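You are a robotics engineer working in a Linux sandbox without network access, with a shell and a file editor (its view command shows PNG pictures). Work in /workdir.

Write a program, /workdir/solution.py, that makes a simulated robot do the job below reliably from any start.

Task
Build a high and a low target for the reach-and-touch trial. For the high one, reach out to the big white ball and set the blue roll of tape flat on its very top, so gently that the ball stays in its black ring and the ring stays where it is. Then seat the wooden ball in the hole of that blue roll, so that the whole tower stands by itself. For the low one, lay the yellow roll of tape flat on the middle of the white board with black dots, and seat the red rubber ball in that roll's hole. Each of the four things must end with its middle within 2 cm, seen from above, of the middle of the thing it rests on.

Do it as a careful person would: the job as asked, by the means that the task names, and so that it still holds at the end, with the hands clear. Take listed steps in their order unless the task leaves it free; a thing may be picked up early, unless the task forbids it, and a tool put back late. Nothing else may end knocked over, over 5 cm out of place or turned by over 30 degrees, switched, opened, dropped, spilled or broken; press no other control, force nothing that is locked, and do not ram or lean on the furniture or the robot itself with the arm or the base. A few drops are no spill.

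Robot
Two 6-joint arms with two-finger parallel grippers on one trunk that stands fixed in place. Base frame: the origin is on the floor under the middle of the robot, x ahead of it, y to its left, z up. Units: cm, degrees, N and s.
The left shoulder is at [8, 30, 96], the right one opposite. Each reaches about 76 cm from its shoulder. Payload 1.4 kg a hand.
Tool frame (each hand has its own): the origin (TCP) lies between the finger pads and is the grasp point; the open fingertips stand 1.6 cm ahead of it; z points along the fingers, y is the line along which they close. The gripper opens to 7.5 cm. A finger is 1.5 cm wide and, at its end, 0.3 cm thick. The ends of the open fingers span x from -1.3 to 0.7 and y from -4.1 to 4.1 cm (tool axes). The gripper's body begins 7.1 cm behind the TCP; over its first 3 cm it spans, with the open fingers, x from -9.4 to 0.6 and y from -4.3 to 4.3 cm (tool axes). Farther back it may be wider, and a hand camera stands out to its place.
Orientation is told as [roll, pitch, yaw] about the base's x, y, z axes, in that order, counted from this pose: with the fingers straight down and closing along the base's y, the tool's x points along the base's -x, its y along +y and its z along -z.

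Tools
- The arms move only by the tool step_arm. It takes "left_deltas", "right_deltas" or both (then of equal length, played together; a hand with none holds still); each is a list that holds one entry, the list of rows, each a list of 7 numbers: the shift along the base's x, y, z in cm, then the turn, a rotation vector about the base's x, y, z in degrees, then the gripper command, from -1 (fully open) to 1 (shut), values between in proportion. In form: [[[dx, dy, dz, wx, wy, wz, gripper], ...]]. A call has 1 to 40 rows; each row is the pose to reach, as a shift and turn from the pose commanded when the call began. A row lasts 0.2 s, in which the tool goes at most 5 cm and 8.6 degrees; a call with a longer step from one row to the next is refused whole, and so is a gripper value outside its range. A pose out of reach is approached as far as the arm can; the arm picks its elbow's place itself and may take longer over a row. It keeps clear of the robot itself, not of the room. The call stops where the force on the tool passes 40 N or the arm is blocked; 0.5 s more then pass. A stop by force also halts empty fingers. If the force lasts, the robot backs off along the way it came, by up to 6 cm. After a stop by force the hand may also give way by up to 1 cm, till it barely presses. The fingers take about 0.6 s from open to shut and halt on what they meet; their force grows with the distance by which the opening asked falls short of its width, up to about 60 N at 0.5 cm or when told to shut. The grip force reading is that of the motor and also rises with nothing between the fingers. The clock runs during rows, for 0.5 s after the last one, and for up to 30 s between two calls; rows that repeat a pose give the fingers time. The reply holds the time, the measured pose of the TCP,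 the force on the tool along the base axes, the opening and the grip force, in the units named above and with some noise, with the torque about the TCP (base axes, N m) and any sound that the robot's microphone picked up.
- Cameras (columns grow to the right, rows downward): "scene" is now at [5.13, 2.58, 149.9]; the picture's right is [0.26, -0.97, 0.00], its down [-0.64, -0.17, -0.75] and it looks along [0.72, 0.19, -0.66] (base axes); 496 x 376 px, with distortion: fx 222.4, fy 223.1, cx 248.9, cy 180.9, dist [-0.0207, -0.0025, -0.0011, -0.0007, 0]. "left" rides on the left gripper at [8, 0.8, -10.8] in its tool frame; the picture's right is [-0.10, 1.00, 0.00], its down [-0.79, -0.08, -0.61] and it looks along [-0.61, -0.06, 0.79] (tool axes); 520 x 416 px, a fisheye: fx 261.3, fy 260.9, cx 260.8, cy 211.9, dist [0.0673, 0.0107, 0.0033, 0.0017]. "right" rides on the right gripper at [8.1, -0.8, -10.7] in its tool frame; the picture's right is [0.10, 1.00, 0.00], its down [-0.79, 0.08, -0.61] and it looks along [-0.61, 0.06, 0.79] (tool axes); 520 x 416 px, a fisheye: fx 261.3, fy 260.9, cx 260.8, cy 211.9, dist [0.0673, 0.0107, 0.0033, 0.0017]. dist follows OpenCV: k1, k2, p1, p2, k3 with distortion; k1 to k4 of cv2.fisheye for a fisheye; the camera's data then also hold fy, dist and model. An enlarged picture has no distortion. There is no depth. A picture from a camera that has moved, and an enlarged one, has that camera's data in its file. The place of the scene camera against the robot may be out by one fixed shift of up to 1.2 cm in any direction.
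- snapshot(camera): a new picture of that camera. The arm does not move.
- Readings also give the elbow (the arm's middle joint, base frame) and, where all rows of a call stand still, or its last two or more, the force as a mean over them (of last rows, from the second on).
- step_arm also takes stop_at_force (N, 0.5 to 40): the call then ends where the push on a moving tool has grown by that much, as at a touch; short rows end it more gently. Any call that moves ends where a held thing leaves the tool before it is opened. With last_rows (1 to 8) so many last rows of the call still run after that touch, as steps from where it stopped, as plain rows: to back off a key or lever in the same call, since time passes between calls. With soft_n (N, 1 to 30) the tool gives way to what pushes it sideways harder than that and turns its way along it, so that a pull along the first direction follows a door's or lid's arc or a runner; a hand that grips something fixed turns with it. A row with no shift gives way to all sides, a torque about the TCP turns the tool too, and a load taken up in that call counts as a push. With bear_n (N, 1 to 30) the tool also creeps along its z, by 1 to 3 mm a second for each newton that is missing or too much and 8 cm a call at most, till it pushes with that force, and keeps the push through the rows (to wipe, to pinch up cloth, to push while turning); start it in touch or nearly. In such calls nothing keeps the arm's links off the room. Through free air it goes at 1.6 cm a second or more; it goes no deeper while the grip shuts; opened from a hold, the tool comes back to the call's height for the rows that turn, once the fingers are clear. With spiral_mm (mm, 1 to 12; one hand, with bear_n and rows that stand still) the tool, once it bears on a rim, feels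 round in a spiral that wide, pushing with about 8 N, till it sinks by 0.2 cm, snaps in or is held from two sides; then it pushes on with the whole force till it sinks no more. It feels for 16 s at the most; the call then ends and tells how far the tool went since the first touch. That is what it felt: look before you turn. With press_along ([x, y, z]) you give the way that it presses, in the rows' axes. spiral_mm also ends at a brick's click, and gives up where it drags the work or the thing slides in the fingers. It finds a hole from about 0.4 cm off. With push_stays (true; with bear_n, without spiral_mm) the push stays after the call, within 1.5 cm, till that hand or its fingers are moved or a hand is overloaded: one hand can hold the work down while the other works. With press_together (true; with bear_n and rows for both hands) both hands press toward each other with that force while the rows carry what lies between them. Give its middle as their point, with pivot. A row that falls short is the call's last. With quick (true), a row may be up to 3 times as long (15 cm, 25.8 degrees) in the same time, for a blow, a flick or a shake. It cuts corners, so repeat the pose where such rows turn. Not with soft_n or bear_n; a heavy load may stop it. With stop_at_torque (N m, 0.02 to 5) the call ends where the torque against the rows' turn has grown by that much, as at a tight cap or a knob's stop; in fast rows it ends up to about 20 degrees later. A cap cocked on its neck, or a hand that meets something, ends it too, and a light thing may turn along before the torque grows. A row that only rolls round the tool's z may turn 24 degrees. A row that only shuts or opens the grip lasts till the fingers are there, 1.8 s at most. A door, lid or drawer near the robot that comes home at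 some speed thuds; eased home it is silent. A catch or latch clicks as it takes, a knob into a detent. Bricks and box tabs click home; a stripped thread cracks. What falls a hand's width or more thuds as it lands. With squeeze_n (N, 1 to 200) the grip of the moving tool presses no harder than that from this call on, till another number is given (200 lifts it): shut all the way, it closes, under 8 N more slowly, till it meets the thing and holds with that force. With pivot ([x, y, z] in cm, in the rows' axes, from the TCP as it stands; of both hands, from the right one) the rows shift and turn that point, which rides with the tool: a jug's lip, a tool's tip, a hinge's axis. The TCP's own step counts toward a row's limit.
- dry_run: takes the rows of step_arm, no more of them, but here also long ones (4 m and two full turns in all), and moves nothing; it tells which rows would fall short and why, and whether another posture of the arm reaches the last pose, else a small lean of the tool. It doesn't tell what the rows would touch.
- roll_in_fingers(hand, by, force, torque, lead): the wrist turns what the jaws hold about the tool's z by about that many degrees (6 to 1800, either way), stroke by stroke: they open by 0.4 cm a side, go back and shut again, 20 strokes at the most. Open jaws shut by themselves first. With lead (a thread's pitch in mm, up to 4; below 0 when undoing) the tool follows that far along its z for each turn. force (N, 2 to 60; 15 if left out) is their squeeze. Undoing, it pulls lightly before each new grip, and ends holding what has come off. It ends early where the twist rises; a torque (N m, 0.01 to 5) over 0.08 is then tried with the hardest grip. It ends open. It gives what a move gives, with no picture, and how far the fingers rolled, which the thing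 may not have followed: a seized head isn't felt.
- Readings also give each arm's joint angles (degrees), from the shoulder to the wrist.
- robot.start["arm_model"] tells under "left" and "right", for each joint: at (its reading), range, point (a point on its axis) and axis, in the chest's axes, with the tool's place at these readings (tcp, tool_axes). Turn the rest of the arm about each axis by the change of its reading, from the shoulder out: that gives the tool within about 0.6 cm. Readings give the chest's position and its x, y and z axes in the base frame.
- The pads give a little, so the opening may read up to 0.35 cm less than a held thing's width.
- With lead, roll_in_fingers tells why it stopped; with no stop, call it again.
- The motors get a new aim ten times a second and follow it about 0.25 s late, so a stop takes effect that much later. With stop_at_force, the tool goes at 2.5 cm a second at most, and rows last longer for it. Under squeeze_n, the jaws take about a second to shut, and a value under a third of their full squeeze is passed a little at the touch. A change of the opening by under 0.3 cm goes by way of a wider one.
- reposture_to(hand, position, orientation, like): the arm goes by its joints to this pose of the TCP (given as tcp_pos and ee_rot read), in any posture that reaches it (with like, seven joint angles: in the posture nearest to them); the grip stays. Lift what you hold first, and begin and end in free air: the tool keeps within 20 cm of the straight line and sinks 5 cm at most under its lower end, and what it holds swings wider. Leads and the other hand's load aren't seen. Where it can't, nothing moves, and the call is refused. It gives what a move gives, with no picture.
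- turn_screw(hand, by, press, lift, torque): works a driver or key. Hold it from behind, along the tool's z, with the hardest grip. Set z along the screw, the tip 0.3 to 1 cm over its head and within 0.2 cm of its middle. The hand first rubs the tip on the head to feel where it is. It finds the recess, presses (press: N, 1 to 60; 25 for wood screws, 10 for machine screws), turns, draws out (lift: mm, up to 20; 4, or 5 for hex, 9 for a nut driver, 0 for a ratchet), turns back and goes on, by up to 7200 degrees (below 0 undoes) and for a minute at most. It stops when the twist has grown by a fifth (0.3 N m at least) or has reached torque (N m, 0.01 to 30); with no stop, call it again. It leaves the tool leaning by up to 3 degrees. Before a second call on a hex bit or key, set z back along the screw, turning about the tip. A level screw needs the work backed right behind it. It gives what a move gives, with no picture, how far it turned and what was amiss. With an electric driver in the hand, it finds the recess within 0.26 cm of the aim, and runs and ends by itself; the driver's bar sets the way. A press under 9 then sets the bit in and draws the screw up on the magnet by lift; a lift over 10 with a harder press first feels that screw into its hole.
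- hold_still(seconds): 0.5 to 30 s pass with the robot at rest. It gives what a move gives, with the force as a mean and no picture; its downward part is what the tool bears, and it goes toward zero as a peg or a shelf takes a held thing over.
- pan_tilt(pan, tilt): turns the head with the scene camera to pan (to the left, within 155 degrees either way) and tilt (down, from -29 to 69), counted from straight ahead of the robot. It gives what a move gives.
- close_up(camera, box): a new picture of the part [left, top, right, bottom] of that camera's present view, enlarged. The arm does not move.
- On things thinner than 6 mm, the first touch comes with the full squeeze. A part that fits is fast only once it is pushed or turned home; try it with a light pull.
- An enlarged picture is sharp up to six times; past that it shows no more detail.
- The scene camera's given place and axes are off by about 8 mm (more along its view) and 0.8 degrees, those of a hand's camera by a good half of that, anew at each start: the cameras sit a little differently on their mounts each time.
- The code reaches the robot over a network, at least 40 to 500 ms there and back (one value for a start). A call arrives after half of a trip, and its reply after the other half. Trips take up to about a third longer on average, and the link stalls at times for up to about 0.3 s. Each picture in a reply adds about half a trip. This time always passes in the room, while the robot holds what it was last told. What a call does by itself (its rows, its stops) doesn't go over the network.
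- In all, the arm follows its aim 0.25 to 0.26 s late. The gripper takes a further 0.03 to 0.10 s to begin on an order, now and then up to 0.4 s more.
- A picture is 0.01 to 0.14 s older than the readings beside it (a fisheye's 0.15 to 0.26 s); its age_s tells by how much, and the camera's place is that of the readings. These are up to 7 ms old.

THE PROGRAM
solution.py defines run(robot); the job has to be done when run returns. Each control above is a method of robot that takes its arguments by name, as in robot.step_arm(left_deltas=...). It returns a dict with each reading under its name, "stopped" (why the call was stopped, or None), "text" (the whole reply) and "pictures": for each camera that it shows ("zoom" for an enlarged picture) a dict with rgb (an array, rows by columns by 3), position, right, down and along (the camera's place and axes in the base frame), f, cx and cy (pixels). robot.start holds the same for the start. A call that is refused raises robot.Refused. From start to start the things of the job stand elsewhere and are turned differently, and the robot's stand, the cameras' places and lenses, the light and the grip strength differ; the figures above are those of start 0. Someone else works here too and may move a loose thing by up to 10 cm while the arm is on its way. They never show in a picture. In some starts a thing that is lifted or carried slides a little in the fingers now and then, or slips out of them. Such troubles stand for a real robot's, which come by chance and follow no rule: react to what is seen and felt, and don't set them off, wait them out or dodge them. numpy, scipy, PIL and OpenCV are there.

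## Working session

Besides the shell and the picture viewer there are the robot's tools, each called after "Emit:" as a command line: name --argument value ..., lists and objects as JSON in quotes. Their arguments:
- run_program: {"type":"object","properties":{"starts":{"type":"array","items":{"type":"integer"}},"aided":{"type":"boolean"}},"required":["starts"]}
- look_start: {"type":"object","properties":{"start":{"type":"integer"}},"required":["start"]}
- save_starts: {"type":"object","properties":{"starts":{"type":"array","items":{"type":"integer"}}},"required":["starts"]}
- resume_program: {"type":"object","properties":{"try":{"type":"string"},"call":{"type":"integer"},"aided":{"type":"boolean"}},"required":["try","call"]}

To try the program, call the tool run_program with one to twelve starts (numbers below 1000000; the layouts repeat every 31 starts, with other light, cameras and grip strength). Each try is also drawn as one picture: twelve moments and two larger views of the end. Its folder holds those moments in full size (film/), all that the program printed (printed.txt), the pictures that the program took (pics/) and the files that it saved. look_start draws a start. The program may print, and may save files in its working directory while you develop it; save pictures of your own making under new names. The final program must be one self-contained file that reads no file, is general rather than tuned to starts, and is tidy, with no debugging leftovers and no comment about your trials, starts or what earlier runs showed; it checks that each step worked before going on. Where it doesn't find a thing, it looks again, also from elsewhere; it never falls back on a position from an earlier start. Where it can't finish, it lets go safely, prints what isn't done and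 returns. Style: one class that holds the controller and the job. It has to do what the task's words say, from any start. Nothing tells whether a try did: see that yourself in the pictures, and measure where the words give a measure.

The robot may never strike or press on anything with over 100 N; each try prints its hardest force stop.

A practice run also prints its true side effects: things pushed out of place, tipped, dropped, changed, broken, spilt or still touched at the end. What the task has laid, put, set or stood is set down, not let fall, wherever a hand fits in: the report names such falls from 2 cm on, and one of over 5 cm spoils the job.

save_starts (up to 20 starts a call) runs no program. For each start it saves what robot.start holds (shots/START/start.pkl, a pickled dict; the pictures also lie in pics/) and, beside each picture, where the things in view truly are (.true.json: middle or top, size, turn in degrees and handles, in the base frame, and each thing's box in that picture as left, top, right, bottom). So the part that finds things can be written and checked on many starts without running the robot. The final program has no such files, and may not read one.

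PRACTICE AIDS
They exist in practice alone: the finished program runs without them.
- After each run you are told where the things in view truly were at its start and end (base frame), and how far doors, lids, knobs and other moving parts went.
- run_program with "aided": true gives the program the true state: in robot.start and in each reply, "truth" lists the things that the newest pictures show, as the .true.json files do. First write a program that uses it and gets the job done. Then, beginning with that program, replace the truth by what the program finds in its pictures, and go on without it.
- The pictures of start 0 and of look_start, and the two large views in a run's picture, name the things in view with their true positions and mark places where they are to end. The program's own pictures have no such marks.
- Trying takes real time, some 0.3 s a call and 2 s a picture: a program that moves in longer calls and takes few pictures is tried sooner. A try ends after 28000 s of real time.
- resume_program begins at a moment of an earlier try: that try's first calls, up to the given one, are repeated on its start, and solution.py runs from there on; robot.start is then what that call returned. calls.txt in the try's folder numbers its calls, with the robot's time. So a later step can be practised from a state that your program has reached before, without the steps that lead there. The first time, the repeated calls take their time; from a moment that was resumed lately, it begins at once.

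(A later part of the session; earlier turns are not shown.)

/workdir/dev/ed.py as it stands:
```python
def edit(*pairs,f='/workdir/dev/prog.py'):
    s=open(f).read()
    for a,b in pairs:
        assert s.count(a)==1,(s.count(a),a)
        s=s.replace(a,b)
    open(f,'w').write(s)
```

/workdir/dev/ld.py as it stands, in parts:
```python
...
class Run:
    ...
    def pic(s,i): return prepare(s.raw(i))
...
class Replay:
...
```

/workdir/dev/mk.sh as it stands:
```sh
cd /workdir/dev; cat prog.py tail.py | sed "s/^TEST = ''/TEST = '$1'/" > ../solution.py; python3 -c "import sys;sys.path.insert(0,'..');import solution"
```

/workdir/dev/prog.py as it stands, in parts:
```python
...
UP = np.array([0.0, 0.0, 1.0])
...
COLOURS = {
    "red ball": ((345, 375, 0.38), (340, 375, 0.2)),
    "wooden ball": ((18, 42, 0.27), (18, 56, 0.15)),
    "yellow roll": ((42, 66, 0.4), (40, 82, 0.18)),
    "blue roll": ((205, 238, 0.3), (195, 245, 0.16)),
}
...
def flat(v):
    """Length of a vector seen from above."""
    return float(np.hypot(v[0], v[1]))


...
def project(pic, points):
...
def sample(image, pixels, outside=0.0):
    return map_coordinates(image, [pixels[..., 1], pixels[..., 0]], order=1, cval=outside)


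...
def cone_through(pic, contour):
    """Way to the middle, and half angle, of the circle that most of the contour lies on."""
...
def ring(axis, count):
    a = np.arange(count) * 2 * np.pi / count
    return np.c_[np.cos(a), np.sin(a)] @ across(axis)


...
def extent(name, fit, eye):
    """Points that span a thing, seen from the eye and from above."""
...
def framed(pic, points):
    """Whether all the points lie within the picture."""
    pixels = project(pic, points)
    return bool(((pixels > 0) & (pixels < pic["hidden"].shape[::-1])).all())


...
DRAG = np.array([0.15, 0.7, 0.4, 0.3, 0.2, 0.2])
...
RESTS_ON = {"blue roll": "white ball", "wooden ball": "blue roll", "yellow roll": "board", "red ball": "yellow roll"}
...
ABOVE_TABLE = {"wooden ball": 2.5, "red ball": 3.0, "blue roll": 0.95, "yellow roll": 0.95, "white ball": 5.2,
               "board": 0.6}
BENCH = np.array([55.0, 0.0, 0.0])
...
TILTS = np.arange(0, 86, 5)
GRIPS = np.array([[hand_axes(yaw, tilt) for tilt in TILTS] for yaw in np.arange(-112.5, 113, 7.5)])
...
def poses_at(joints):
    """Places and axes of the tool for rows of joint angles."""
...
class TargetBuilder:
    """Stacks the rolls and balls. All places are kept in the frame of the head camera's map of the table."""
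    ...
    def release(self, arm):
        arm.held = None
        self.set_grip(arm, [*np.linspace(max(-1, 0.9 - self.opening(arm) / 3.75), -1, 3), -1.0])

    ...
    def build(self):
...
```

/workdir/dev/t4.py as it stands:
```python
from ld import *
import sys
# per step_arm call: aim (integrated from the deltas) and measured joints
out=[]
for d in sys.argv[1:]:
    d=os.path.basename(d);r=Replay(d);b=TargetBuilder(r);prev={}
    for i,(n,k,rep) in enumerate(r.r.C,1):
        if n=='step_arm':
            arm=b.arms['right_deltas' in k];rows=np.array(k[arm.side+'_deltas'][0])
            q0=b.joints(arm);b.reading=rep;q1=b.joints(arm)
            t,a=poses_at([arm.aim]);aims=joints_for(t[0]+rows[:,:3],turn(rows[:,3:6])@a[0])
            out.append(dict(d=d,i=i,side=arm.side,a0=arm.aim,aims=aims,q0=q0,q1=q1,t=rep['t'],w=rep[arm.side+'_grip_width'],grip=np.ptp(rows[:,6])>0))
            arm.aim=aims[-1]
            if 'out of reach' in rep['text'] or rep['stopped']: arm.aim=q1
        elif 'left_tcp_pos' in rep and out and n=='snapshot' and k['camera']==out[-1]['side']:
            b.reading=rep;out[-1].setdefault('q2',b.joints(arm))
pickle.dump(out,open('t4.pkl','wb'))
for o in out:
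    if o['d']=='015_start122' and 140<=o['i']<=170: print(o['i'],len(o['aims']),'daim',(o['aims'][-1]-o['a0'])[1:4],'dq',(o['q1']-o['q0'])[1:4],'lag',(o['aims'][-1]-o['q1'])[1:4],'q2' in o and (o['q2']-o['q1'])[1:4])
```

```bash
cd /workdir/dev; python3 t4.py ../runs/015* ../runs/011* ../runs/013* ../runs/012* ../runs/010* >/dev/null; cat > t5.py <<'E'
from ld import *
O=pickle.load(open('t4.pkl','rb'))
P={};S=[]
for o in O:
    k=(o['d'],o['side']);h=P.setdefault(k,[])
    o['l0']=o['a0']-o['q0'];o['l1']=o['aims'][-1]-o['q1'];o['dq']=o['q1']-o['q0']
    t,_=poses_at([o['q0'],o['q1'],o['aims'][-1],o['a0']]);o['dist']=np.linalg.norm(t[1]-t[0]);o['r']=flat(t[1]);o['dz']=t[1,2]-t[0,2]
    if len(h)>1 and o['dist']<3.5 and not o['grip'] and not h[-1]['grip'] and not h[-2]['grip'] and abs(o['dz']-2)>.6: S.append((o,h[-1],h[-2]))
    h.append(o)
print(len(S))
sg=lambda x:np.clip(x/.15,-1,1)
for far in (0,1):
  s=[x for x in S if (x[0]['r']>55)==far];print('far',far,len(s));E=[];E0=[]
  for j in range(6):
    X=np.array([[o['l0'][j],p['l0'][j],sg(o['dq'][j]),sg(p['dq'][j]),sg(pp['dq'][j]),o['dq'][j],p['dq'][j],1] for o,p,pp in s]);y=np.array([o['l1'][j] for o,_,_ in s])
    c=np.linalg.lstsq(X,y,rcond=None)[0];e0=y-X[:,0]-(X[:,2]-X[:,3])*DRAG[j];E.append(y-X@c);E0.append(e0)
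    print(j,c,'now %.2f fit %.2f'%(np.sqrt((e0**2).mean()),E[-1].std()))
  Q=np.array([o['q1'] for o,_,_ in s])
  for e in (E0,E): print('  tcp',np.sqrt(((poses_at(Q+np.array(e).T)[0]-poses_at(Q)[0])**2).mean(0)))
E
python3 t5.py
```

```text
704
far 0 431
0 [ 0.51 -0.16  0.06  0.01  0.01  0.04 -0.    0.01] now 0.16 fit 0.11
1 [ 0.56 -0.01  0.37 -0.23  0.05  0.    0.    0.06] now 0.39 fit 0.30
2 [ 0.21 -0.11  0.14 -0.11  0.01  0.02  0.01  0.12] now 0.49 fit 0.32
3 [ 0.52  0.    0.01 -0.18 -0.07  0.04 -0.   -0.31] now 0.43 fit 0.33
4 [ 0.65 -0.27  0.05 -0.06  0.02  0.01 -0.   -0.03] now 0.28 fit 0.21
5 [ 0.48 -0.16  0.09 -0.04 -0.01  0.02 -0.   -0.01] now 0.25 fit 0.18
  tcp [0.15 0.11 0.25]
  tcp [0.13 0.08 0.23]
far 1 273
0 [ 0.81 -0.34  0.11  0.01 -0.01 -0.24 -0.01  0.  ] now 0.12 fit 0.07
1 [ 0.48 -0.05  0.4  -0.18 -0.01  0.1  -0.01  0.02] now 0.54 fit 0.43
2 [ 0.43 -0.03  0.3  -0.08 -0.05 -0.06 -0.02 -0.02] now 0.60 fit 0.46
3 [ 0.29  0.04  0.41 -0.09 -0.03 -0.05 -0.02 -0.36] now 0.58 fit 0.45
4 [ 0.62 -0.43  0.15 -0.04  0.02 -0.2  -0.01 -0.02] now 0.27 fit 0.19
5 [ 0.97 -0.42  0.18 -0.11  0.02 -0.41 -0.04 -0.02] now 0.21 fit 0.15
  tcp [0.12 0.11 0.52]
  tcp [0.11 0.07 0.4 ]
```

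```bash
cd /workdir; cat > dev/t6.py <<'E'
import sys,re,numpy as np
np.set_printoptions(precision=2,suppress=True,linewidth=200)
A={}
for d in sys.argv[1:]:
    for l in open(d+'/log.txt'):
        l=re.sub(r' +',' ',l.strip())
        m=re.search(r'look \w+ tcp \[(.*?)\]',l)
        if m:tcp=np.array(m[1].split(),float)
        if 'HOME ' in l: pd=-1
        m=re.search(r'reach \[(.*?)\] err \[(.*?)\]',l)
        if m:
            g,e=np.array(m[1].split(),float),np.array(m[2].split(),float);dz=g[2]-tcp[2]
            kind='first' if np.hypot(*(g-tcp)[:2])>1.2 or dz<-3 else 'up' if dz>0 else 'tiny' if dz>-.5 else 'small' if dz>-1.3 else 'mid'
            A.setdefault(('far' if g[0]>63 else 'near',kind,'afterup' if pd>0 else ''),[]).append(e);pd=dz
for k in sorted(A):
    a=np.array(A[k]);print(k,len(a),a.mean(0),a.std(0),a.min(0),a.max(0))
E
python3 dev/t6.py runs/01[0-3]* runs/015*
```

```text
('far', 'first', '') 87 [-0.05 -0.01  0.06] [0.09 0.09 0.15] [-0.29 -0.26 -0.24] [0.2  0.33 0.62]
('far', 'mid', '') 82 [-0.02 -0.01 -0.09] [0.08 0.07 0.19] [-0.22 -0.18 -0.59] [0.15 0.22 0.31]
('far', 'mid', 'afterup') 6 [-0.01 -0.03 -0.08] [0.07 0.04 0.17] [-0.1  -0.07 -0.32] [0.09 0.02 0.17]
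('far', 'small', '') 60 [0.02 0.01 0.04] [0.09 0.06 0.13] [-0.15 -0.21 -0.27] [0.27 0.14 0.42]
('far', 'small', 'afterup') 7 [0.02 0.01 0.02] [0.03 0.06 0.24] [-0.05 -0.09 -0.32] [0.05 0.09 0.48]
('far', 'tiny', '') 18 [-0.01 -0.01 -0.13] [0.08 0.05 0.16] [-0.21 -0.13 -0.56] [0.11 0.14 0.09]
('far', 'tiny', 'afterup') 6 [-0.07 -0.01 -0.26] [0.12 0.07 0.37] [-0.31 -0.1  -0.73] [0.05 0.1  0.3 ]
('far', 'up', '') 27 [ 0.03 -0.01  0.12] [0.1  0.09 0.21] [-0.25 -0.16 -0.33] [0.3  0.23 0.5 ]
('far', 'up', 'afterup') 1 [ 0.02  0.02 -0.01] [0. 0. 0.] [ 0.02  0.02 -0.01] [ 0.02  0.02 -0.01]
('near', 'first', '') 190 [ 0.07 -0.01 -0.04] [0.7  0.09 0.45] [-0.39 -0.24 -4.01] [6.3  0.28 0.29]
('near', 'first', 'afterup') 1 [-0.16 -0.13 -0.18] [0. 0. 0.] [-0.16 -0.13 -0.18] [-0.16 -0.13 -0.18]
('near', 'mid', '') 205 [0.   0.   0.03] [0.09 0.08 0.12] [-0.24 -0.21 -0.29] [0.34 0.18 0.46]
('near', 'mid', 'afterup') 5 [-0.06  0.01 -0.  ] [0.13 0.04 0.17] [-0.24 -0.04 -0.23] [0.13 0.07 0.24]
('near', 'small', '') 68 [-0.01 -0.02  0.03] [0.09 0.06 0.12] [-0.16 -0.16 -0.24] [0.36 0.1  0.31]
('near', 'small', 'afterup') 2 [ 0.1  -0.04  0.07] [0.06 0.02 0.17] [ 0.04 -0.05 -0.11] [ 0.15 -0.02  0.24]
('near', 'tiny', '') 22 [-0.   -0.   -0.11] [0.11 0.08 0.16] [-0.35 -0.25 -0.5 ] [0.16 0.16 0.13]
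('near', 'tiny', 'afterup') 4 [-0.04  0.07 -0.02] [0.07 0.03 0.14] [-0.15  0.04 -0.19] [0.02 0.1  0.21]
('near', 'up', '') 18 [ 0.04 -0.03  0.02] [0.1  0.07 0.17] [-0.12 -0.12 -0.31] [0.28 0.15 0.22]
('near', 'up', 'afterup') 3 [0.06 0.07 0.21] [0.09 0.05 0.19] [-0.03  0.01 -0.04] [0.19 0.14 0.42]
```

```bash
cd /workdir/dev; cat > t2.py <<'E'
from ld import *
import prog,sys,time
sys.path.insert(0,'old');import prog_ctx3 as O
from multiprocessing import Pool
def job(d):
    res=[]
    class B(O.TargetBuilder):
        def spot(s,pic,name,known,*a):
            if name=='board': return super().spot(pic,name,known,*a)
            if 'steep' not in pic: pic['steep']=np.hypot(*np.gradient(pic['img'],axis=(0,1))).max(2)
            t0=time.process_time();g=TargetBuilder.spot(s,dict(pic,hidden=pic['hidden'].copy()),name,known,*a);t1=time.process_time()
            f=super().spot(pic,name,known,*a);t2=time.process_time()
            sm=lambda f:f and (f['centre'],round(f['seen'],2),round(f['hit'],2))
            res.append((d,s.robot.i,name,pic.get('model'),known and known['centre'],sm(f),sm(g),t1-t0,t2-t1));return f
    b=B(Replay(d))
    try: b.build()
    except BaseException as e: pass
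    return res
if __name__=='__main__':
    ds=sorted(os.path.basename(x) for x in glob.glob('/workdir/runs/01[01]*'))
    R=sum(Pool(2).map(job,ds,1),[]);pickle.dump(R,open('t2.pkl','wb'))
    print(len(R),sum(r[-2] for r in R),sum(r[-1] for r in R))
    for r in R:
        f,g=r[5:7]
        if bool(f)!=bool(g) or (f and np.linalg.norm(f[0]-g[0])>1): print(r[0][4:],*r[1:4],'old',f and (f[0]-(r[4] if r[4] is not None else 0),*f[1:]),'new',g and (g[0]-(r[4] if r[4] is not None else 0),*g[1:]))
E
time timeout 570 python3 t2.py 2>&1 | grep -v Trouble | sed -E 's/array\(//g; s/ +/ /g' > t2.out; wc -l t2.out; head -60 t2.out
```

```text
36 t2.out
1668 154.60723665000015 77.36994680699942
start1 18 white ball fisheye old ([-2.57, 0.93, 1.42]), 0.47, 0.34) new ([ 5.21, -6.43, -0.67]), 0.51, 0.49)
start1 22 white ball fisheye old ([12.13, -2.11, -3.48]), 0.66, 0.41) new ([ 4.13, 0.38, -1.19]), 0.61, 0.53)
start1 24 white ball fisheye old ([ 6.13, -0.06, -0.3 ]), 0.7, 0.42) new ([ 0.13, 0.4 , -0.6 ]), 0.76, 0.44)
start11 12 white ball None old None new ([ 72.45, -20.47, 89.53]), 0.31, 0.28)
start11 23 white ball fisheye old ([15.75, -5.11, -1.16]), 0.53, 0.33) new ([11.74, -3.82, -0.29]), 0.51, 0.33)
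start12 11 wooden ball None old None new ([-1.93, 17.55, 14.42]), 0.29, 0.23)
start12 24 white ball fisheye old ([14.56, -5.85, -5.3 ]), 0.53, 0.33) new ([ 3.4 , -2.07, -1.81]), 0.51, 0.43)
start13 12 white ball None old ([ 73.44, -17.32, 83.67]), 0.64, 0.36) new ([ 68.11, -16.42, 88.73]), 0.54, 0.53)
start2 11 wooden ball None old None new ([-10.29, 15.81, 11.09]), 0.67, 0.5)
start2 14 wooden ball None old None new ([15.26, -5.28, -2.05]), 0.29, 0.28)
start2 24 white ball fisheye old None new ([10.95, -5.04, -4.21]), 0.57, 0.38)
start107 22 white ball fisheye old None new ([ 4.68, -1.5 , -2.6 ]), 0.6, 0.46)
start108 26 red ball fisheye old None new ([ 0.29, 1.18, -1.5 ]), 0.29, 0.29)
start108 26 white ball fisheye old None new ([ 0.02, -0.85, -0.1 ]), 0.77, 0.43)
start108 28 white ball fisheye old None new ([11.78, 1.53, 0.43]), 0.47, 0.28)
start108 30 white ball fisheye old None new ([4.49, 0.37, 0.25]), 0.49, 0.29)
start109 11 wooden ball None old None new ([-2.76, 21.48, 16.24]), 0.27, 0.23)
start109 27 white ball fisheye old ([11.48, -1.63, 0.62]), 0.6, 0.34) new ([ 8.56, -1.33, 0.32]), 0.6, 0.4)
start111 12 white ball None old None new ([ 76.74, -31.31, 84.04]), 0.52, 0.36)
start111 19 white ball fisheye old None new ([12.81, -9.56, -1.41]), 0.64, 0.39)
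start111 29 white ball fisheye old None new ([5.69, 0.79, 0.93]), 0.53, 0.33)
start111 31 yellow roll fisheye old None new ([0.03, 1.61, 0.31]), 1.0, 0.79)
start111 31 white ball fisheye old None new ([13.88, 1.65, 2.71]), 0.42, 0.28)
start111 85 yellow roll fisheye old None new ([ 0.1 , 0.13, -0.19]), 0.73, 0.72)
start111 90 yellow roll fisheye old None new ([-0.14, -0.25, -0. ]), 0.79, 0.78)
start112 24 wooden ball fisheye old None new ([-1.22, 1.78, 0.15]), 0.44, 0.44)
start112 24 white ball fisheye old ([ 7.32, -2.6 , -3.91]), 0.64, 0.41) new ([ 2.53, -0.84, -2.54]), 0.63, 0.47)
start113 22 white ball fisheye old ([11.44, -4.1 , -5.74]), 0.64, 0.36) new ([ 3.45, -1.52, -2.99]), 0.6, 0.44)
start113 31 yellow roll fisheye old None new ([-1.32, -3.35, 0.41]), 0.26, 0.21)
start113 52 white ball fisheye old None new ([ 0.04, 1.1 , -0.92]), 0.79, 0.58)
start113 56 white ball fisheye old ([ 0.32, -0.12, 0.09]), 0.57, 0.33) new ([ 7.77, -0.8 , -0.11]), 0.87, 0.57)
start113 79 white ball fisheye old ([-2.25, 2.09, 0.29]), 0.66, 0.44) new ([ 2.46, -3.16, -1.87]), 0.76, 0.59)
start113 88 white ball fisheye old None new ([ 11.96, -10.99, -1.2 ]), 0.29, 0.29)
start114 26 white ball fisheye old ([ 4.93, -0.93, 0.51]), 0.56, 0.31) new ([16.49, -2.64, 1.24]), 0.61, 0.34)
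start114 54 white ball fisheye old None new ([ 0.01, 0.68, -1.14]), 0.79, 0.56)
real	2m21.123s
user	4m35.439s
sys	0m1.823s
```

```bash
cd /workdir/dev; cat > e.py <<'E'
from ed import edit
edit(
("""                cones = [cone_through(pic, contour[sample(pic["steep"], contour) >= least]) for least in (0, 6)]
""","""                cones = [cone_through(pic, contour)]
                if name not in COLOURS:
                    cones.append(cone_through(pic, contour[sample(pic["steep"], contour) > 6]))
"""),
("""            return (-error < centre[2] - self.level < 20 + error and flat(centre - BENCH) < 45 + error
""","""            raised = centre[2] - self.level - ABOVE_TABLE[name]
            return (-error < raised < 12 * (name in RESTS_ON) + error and flat(centre - BENCH) < 45 + error
"""),
("PLACE_STAGES = ((2.8, (0.5, 0.8)), (1.1, (0.25, 0.5)), (0.14, (0.3, 0.2)))","PLACE_STAGES = ((2.8, (0.5, 0.8)), (1.1, (0.25, 0.65)), (0.14, (0.3, 0.27)))"),
("if off > (2.5 if focus else 8):","if off > (2.2 if focus else 6):"),
("""        self.things = {}
        self.head_skew""","""        self.things, self.failed_poses = {}, []
        self.head_skew"""),
("""        cost = ((TILTS - 30) / 30) ** 2
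""","""        cost = ((TILTS - 30) / 30) ** 2 + sum(2 * np.exp(-5 * np.sum((GRIPS - axes) ** 2, axis=(2, 3)))
                                              for tcp, axes in self.failed_poses if flat(tcp - centre) < 3)
"""),
("""        else:
            raise RuntimeError(f"the {focus} is not where it was")""","""        else:
            self.failed_poses.append((planned, axes))
            raise RuntimeError(f"the {arm.side} hand does not see the {focus}")"""),
("""                raise RuntimeError(f"the {arm.side} hand does not get to its aim")""","""                self.failed_poses.append((planned, axes))
                raise RuntimeError(f"the {arm.side} hand does not get to its aim")"""),
("""            self.release(arm)
            raise RuntimeError(f"the fingers missed""","""            self.failed_poses.append((tcp, axes))
            self.release(arm)
            raise RuntimeError(f"the fingers missed"""),
)
E
python3 e.py; sed -i 's/01\[01\]/01[0123]/' t2.py; time timeout 570 python3 t2.py 2>&1 | grep -v Trouble | sed -E 's/array\(//g; s/ +/ /g' > t2.out; wc -l t2.out; grep -v "white ball fisheye" t2.out | head -40;  grep "white ball fisheye old (\[ *-*[01]\." t2.out
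```

```text
44 t2.out
2154 181.14879685100004 97.94588520599969
start11 12 white ball None old None new ([ 72.45, -20.47, 89.53]), 0.31, 0.28)
start13 12 white ball None old ([ 73.44, -17.32, 83.67]), 0.64, 0.36) new ([ 68.11, -16.42, 88.73]), 0.54, 0.53)
start2 11 wooden ball None old None new ([-10.29, 15.81, 11.09]), 0.67, 0.5)
start2 14 wooden ball None old None new ([15.26, -5.28, -2.05]), 0.29, 0.28)
start111 31 yellow roll fisheye old None new ([0.03, 1.61, 0.31]), 1.0, 0.79)
start111 85 yellow roll fisheye old None new ([ 0.1 , 0.13, -0.19]), 0.73, 0.72)
start111 90 yellow roll fisheye old None new ([-0.14, -0.25, -0. ]), 0.79, 0.78)
start112 24 wooden ball fisheye old None new ([-1.22, 1.78, 0.15]), 0.44, 0.44)
start113 31 yellow roll fisheye old None new ([-1.32, -3.35, 0.41]), 0.26, 0.21)
start113 56 white ball fisheye old ([ 0.32, -0.12, 0.09]), 0.57, 0.33) new ([ 7.77, -0.8 , -0.11]), 0.87, 0.57)
start115 20 white ball fisheye old ([ 1.83, 0.3 , -2.77]), 0.68, 0.4) new ([ 6.96, -5.12, -6.3 ]), 0.71, 0.64)
start119 60 white ball fisheye old ([-0.3 , -0.37, 0.3 ]), 0.51, 0.33) new ([14.25, -0.93, -2.57]), 0.82, 0.57)
start119 67 white ball fisheye old ([-0.16, -0.15, 0.31]), 0.51, 0.31) new ([13.75, -0.64, -2.35]), 0.83, 0.61)
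real	2m52.741s
user	5m33.549s
sys	0m2.094s
```

```bash
cd /workdir/dev; cat > t1.py <<'E'
from ld import *
import sys
sys.path.insert(0,'old');import prog_ctx3 as O
ims=[]
for d,want in (('010_start2',{11:'wooden ball',14:'wooden ball'}),('010_start11',{12:'white ball'}),('010_start13',{12:'white ball'}),('013_start119',{60:'white ball'}),('012_start115',{20:'white ball'})):
    class B(O.TargetBuilder):
        def spot(s,pic,name,known,*a):
            if s.robot.i>max(want): raise Stop
            if want.get(s.robot.i)==name:
                pic['steep']=np.hypot(*np.gradient(pic['img'],axis=(0,1))).max(2)
                g=TargetBuilder.spot(s,dict(pic,hidden=pic['hidden'].copy()),name,known,*a);im=pic['rgb'][...,::-1].copy()
                for p in project(pic,extent(name,g,pic['position'])[:24]): cv2.circle(im,tuple(int(v) for v in p),2,(0,255,0),-1)
                print(d,s.robot.i,framed(pic,extent(name,g,pic['position'])));ims.append(cv2.resize(im,(400,310)))
            return super().spot(pic,name,known,*a)
    try: B(Replay(d)).build()
    except Stop: pass
cv2.imwrite('/workdir/pics/a.png',np.vstack([np.hstack(ims[:3]),np.hstack(ims[3:6])]))
E
python3 t1.py
```

```text
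010_start2 11 False
010_start2 14 False
010_start11 12 False
010_start11 12 True
010_start13 12 False
013_start119 60 False
012_start115 20 True
```

View /workdir/pics/a.png

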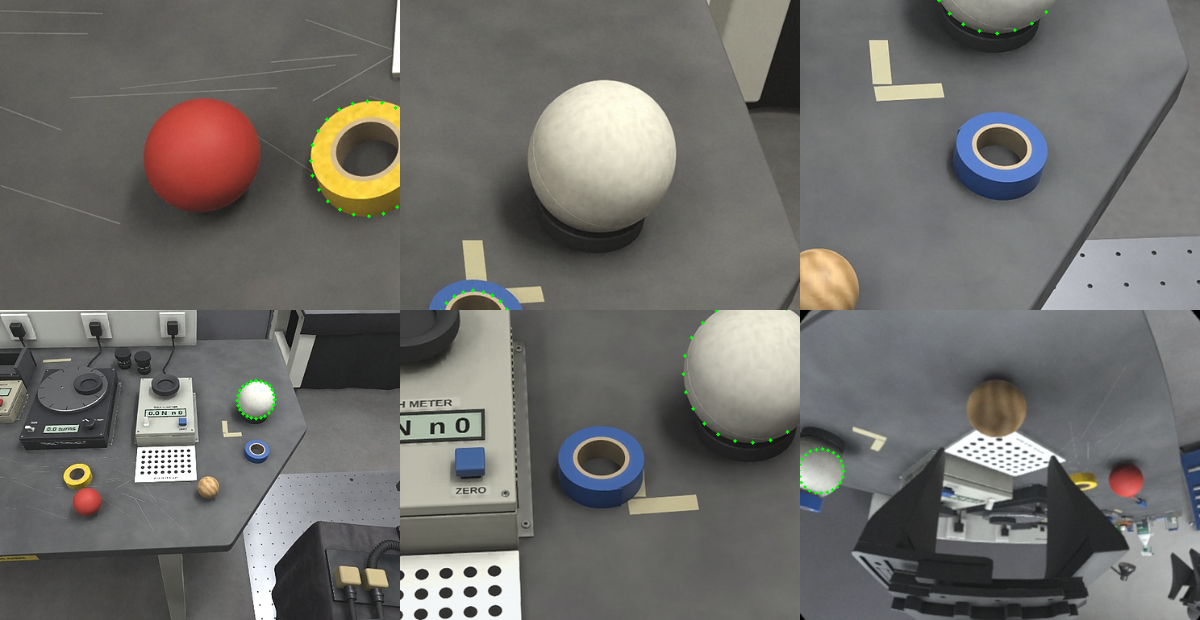

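```bash
cd /workdir/dev; cat > e.py <<'E'
from ed import edit
edit(
("(18, 56, 0.15)","(18, 43, 0.15)"),
("""    return dict(centre=guess + x, axis=UP, seen=seen, hit=hit, body=guess + x + 0.6 * radius * ring(guess - eye, 16))
""","""    body = np.vstack([guess + x + share * radius * ring(guess - eye, 12) for share in (0.4, 0.78)])
    return dict(centre=guess + x, axis=UP, seen=seen, hit=hit, body=body)
"""),
)
E
python3 e.py; time timeout 570 python3 t2.py 2>&1 | grep -v Trouble | sed -E 's/array\(//g; s/ +/ /g' > t2.out; wc -l t2.out; grep -v "white ball fisheye" t2.out | head -40;  grep "white ball fisheye old (\[ *-*[01]\." t2.out
```

```text
47 t2.out
2154 194.31482559100033 105.66766330400006
start1 28 wooden ball fisheye old None new ([-0.04, -0.04, -0.02]), 0.9, 0.61)
start11 12 white ball None old None new ([ 72.45, -20.47, 89.53]), 0.31, 0.28)
start13 12 white ball None old ([ 73.44, -17.32, 83.67]), 0.64, 0.36) new ([ 68.11, -16.42, 88.73]), 0.54, 0.53)
start107 28 wooden ball fisheye old None new ([-0.1 , 0.07, 0.13]), 0.88, 0.57)
start111 31 yellow roll fisheye old None new ([0.03, 1.61, 0.31]), 1.0, 0.79)
start111 85 yellow roll fisheye old None new ([ 0.1 , 0.13, -0.19]), 0.73, 0.72)
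start111 90 yellow roll fisheye old None new ([-0.14, -0.25, -0. ]), 0.79, 0.78)
start112 24 wooden ball fisheye old None new ([-1.22, 1.78, 0.15]), 0.44, 0.44)
start113 31 yellow roll fisheye old None new ([-1.32, -3.35, 0.41]), 0.26, 0.21)
start114 28 wooden ball fisheye old None new ([-0.21, 0.04, 0.02]), 0.96, 0.58)
start116 24 wooden ball fisheye old None new ([ 0.23, 1.19, -0.42]), 0.34, 0.34)
start113 56 white ball fisheye old ([ 0.32, -0.12, 0.09]), 0.57, 0.33) new ([ 7.77, -0.8 , -0.11]), 0.87, 0.57)
start115 20 white ball fisheye old ([ 1.83, 0.3 , -2.77]), 0.68, 0.4) new ([ 6.96, -5.12, -6.3 ]), 0.71, 0.64)
start119 60 white ball fisheye old ([-0.3 , -0.37, 0.3 ]), 0.51, 0.33) new ([14.25, -0.93, -2.57]), 0.82, 0.57)
start119 67 white ball fisheye old ([-0.16, -0.15, 0.31]), 0.51, 0.31) new ([13.75, -0.64, -2.35]), 0.83, 0.61)
start119 89 white ball fisheye old ([ 1.42, -2.78, -0.09]), 0.36, 0.21) new None
real	3m6.599s
user	5m58.648s
sys	0m2.429s
```

```bash
cd /workdir/dev; sh mk.sh; cp prog.py old/prog_ctx4a.py; awk 'length>120{print FILENAME": "FNR}' prog.py
```

```text
(no output)
```

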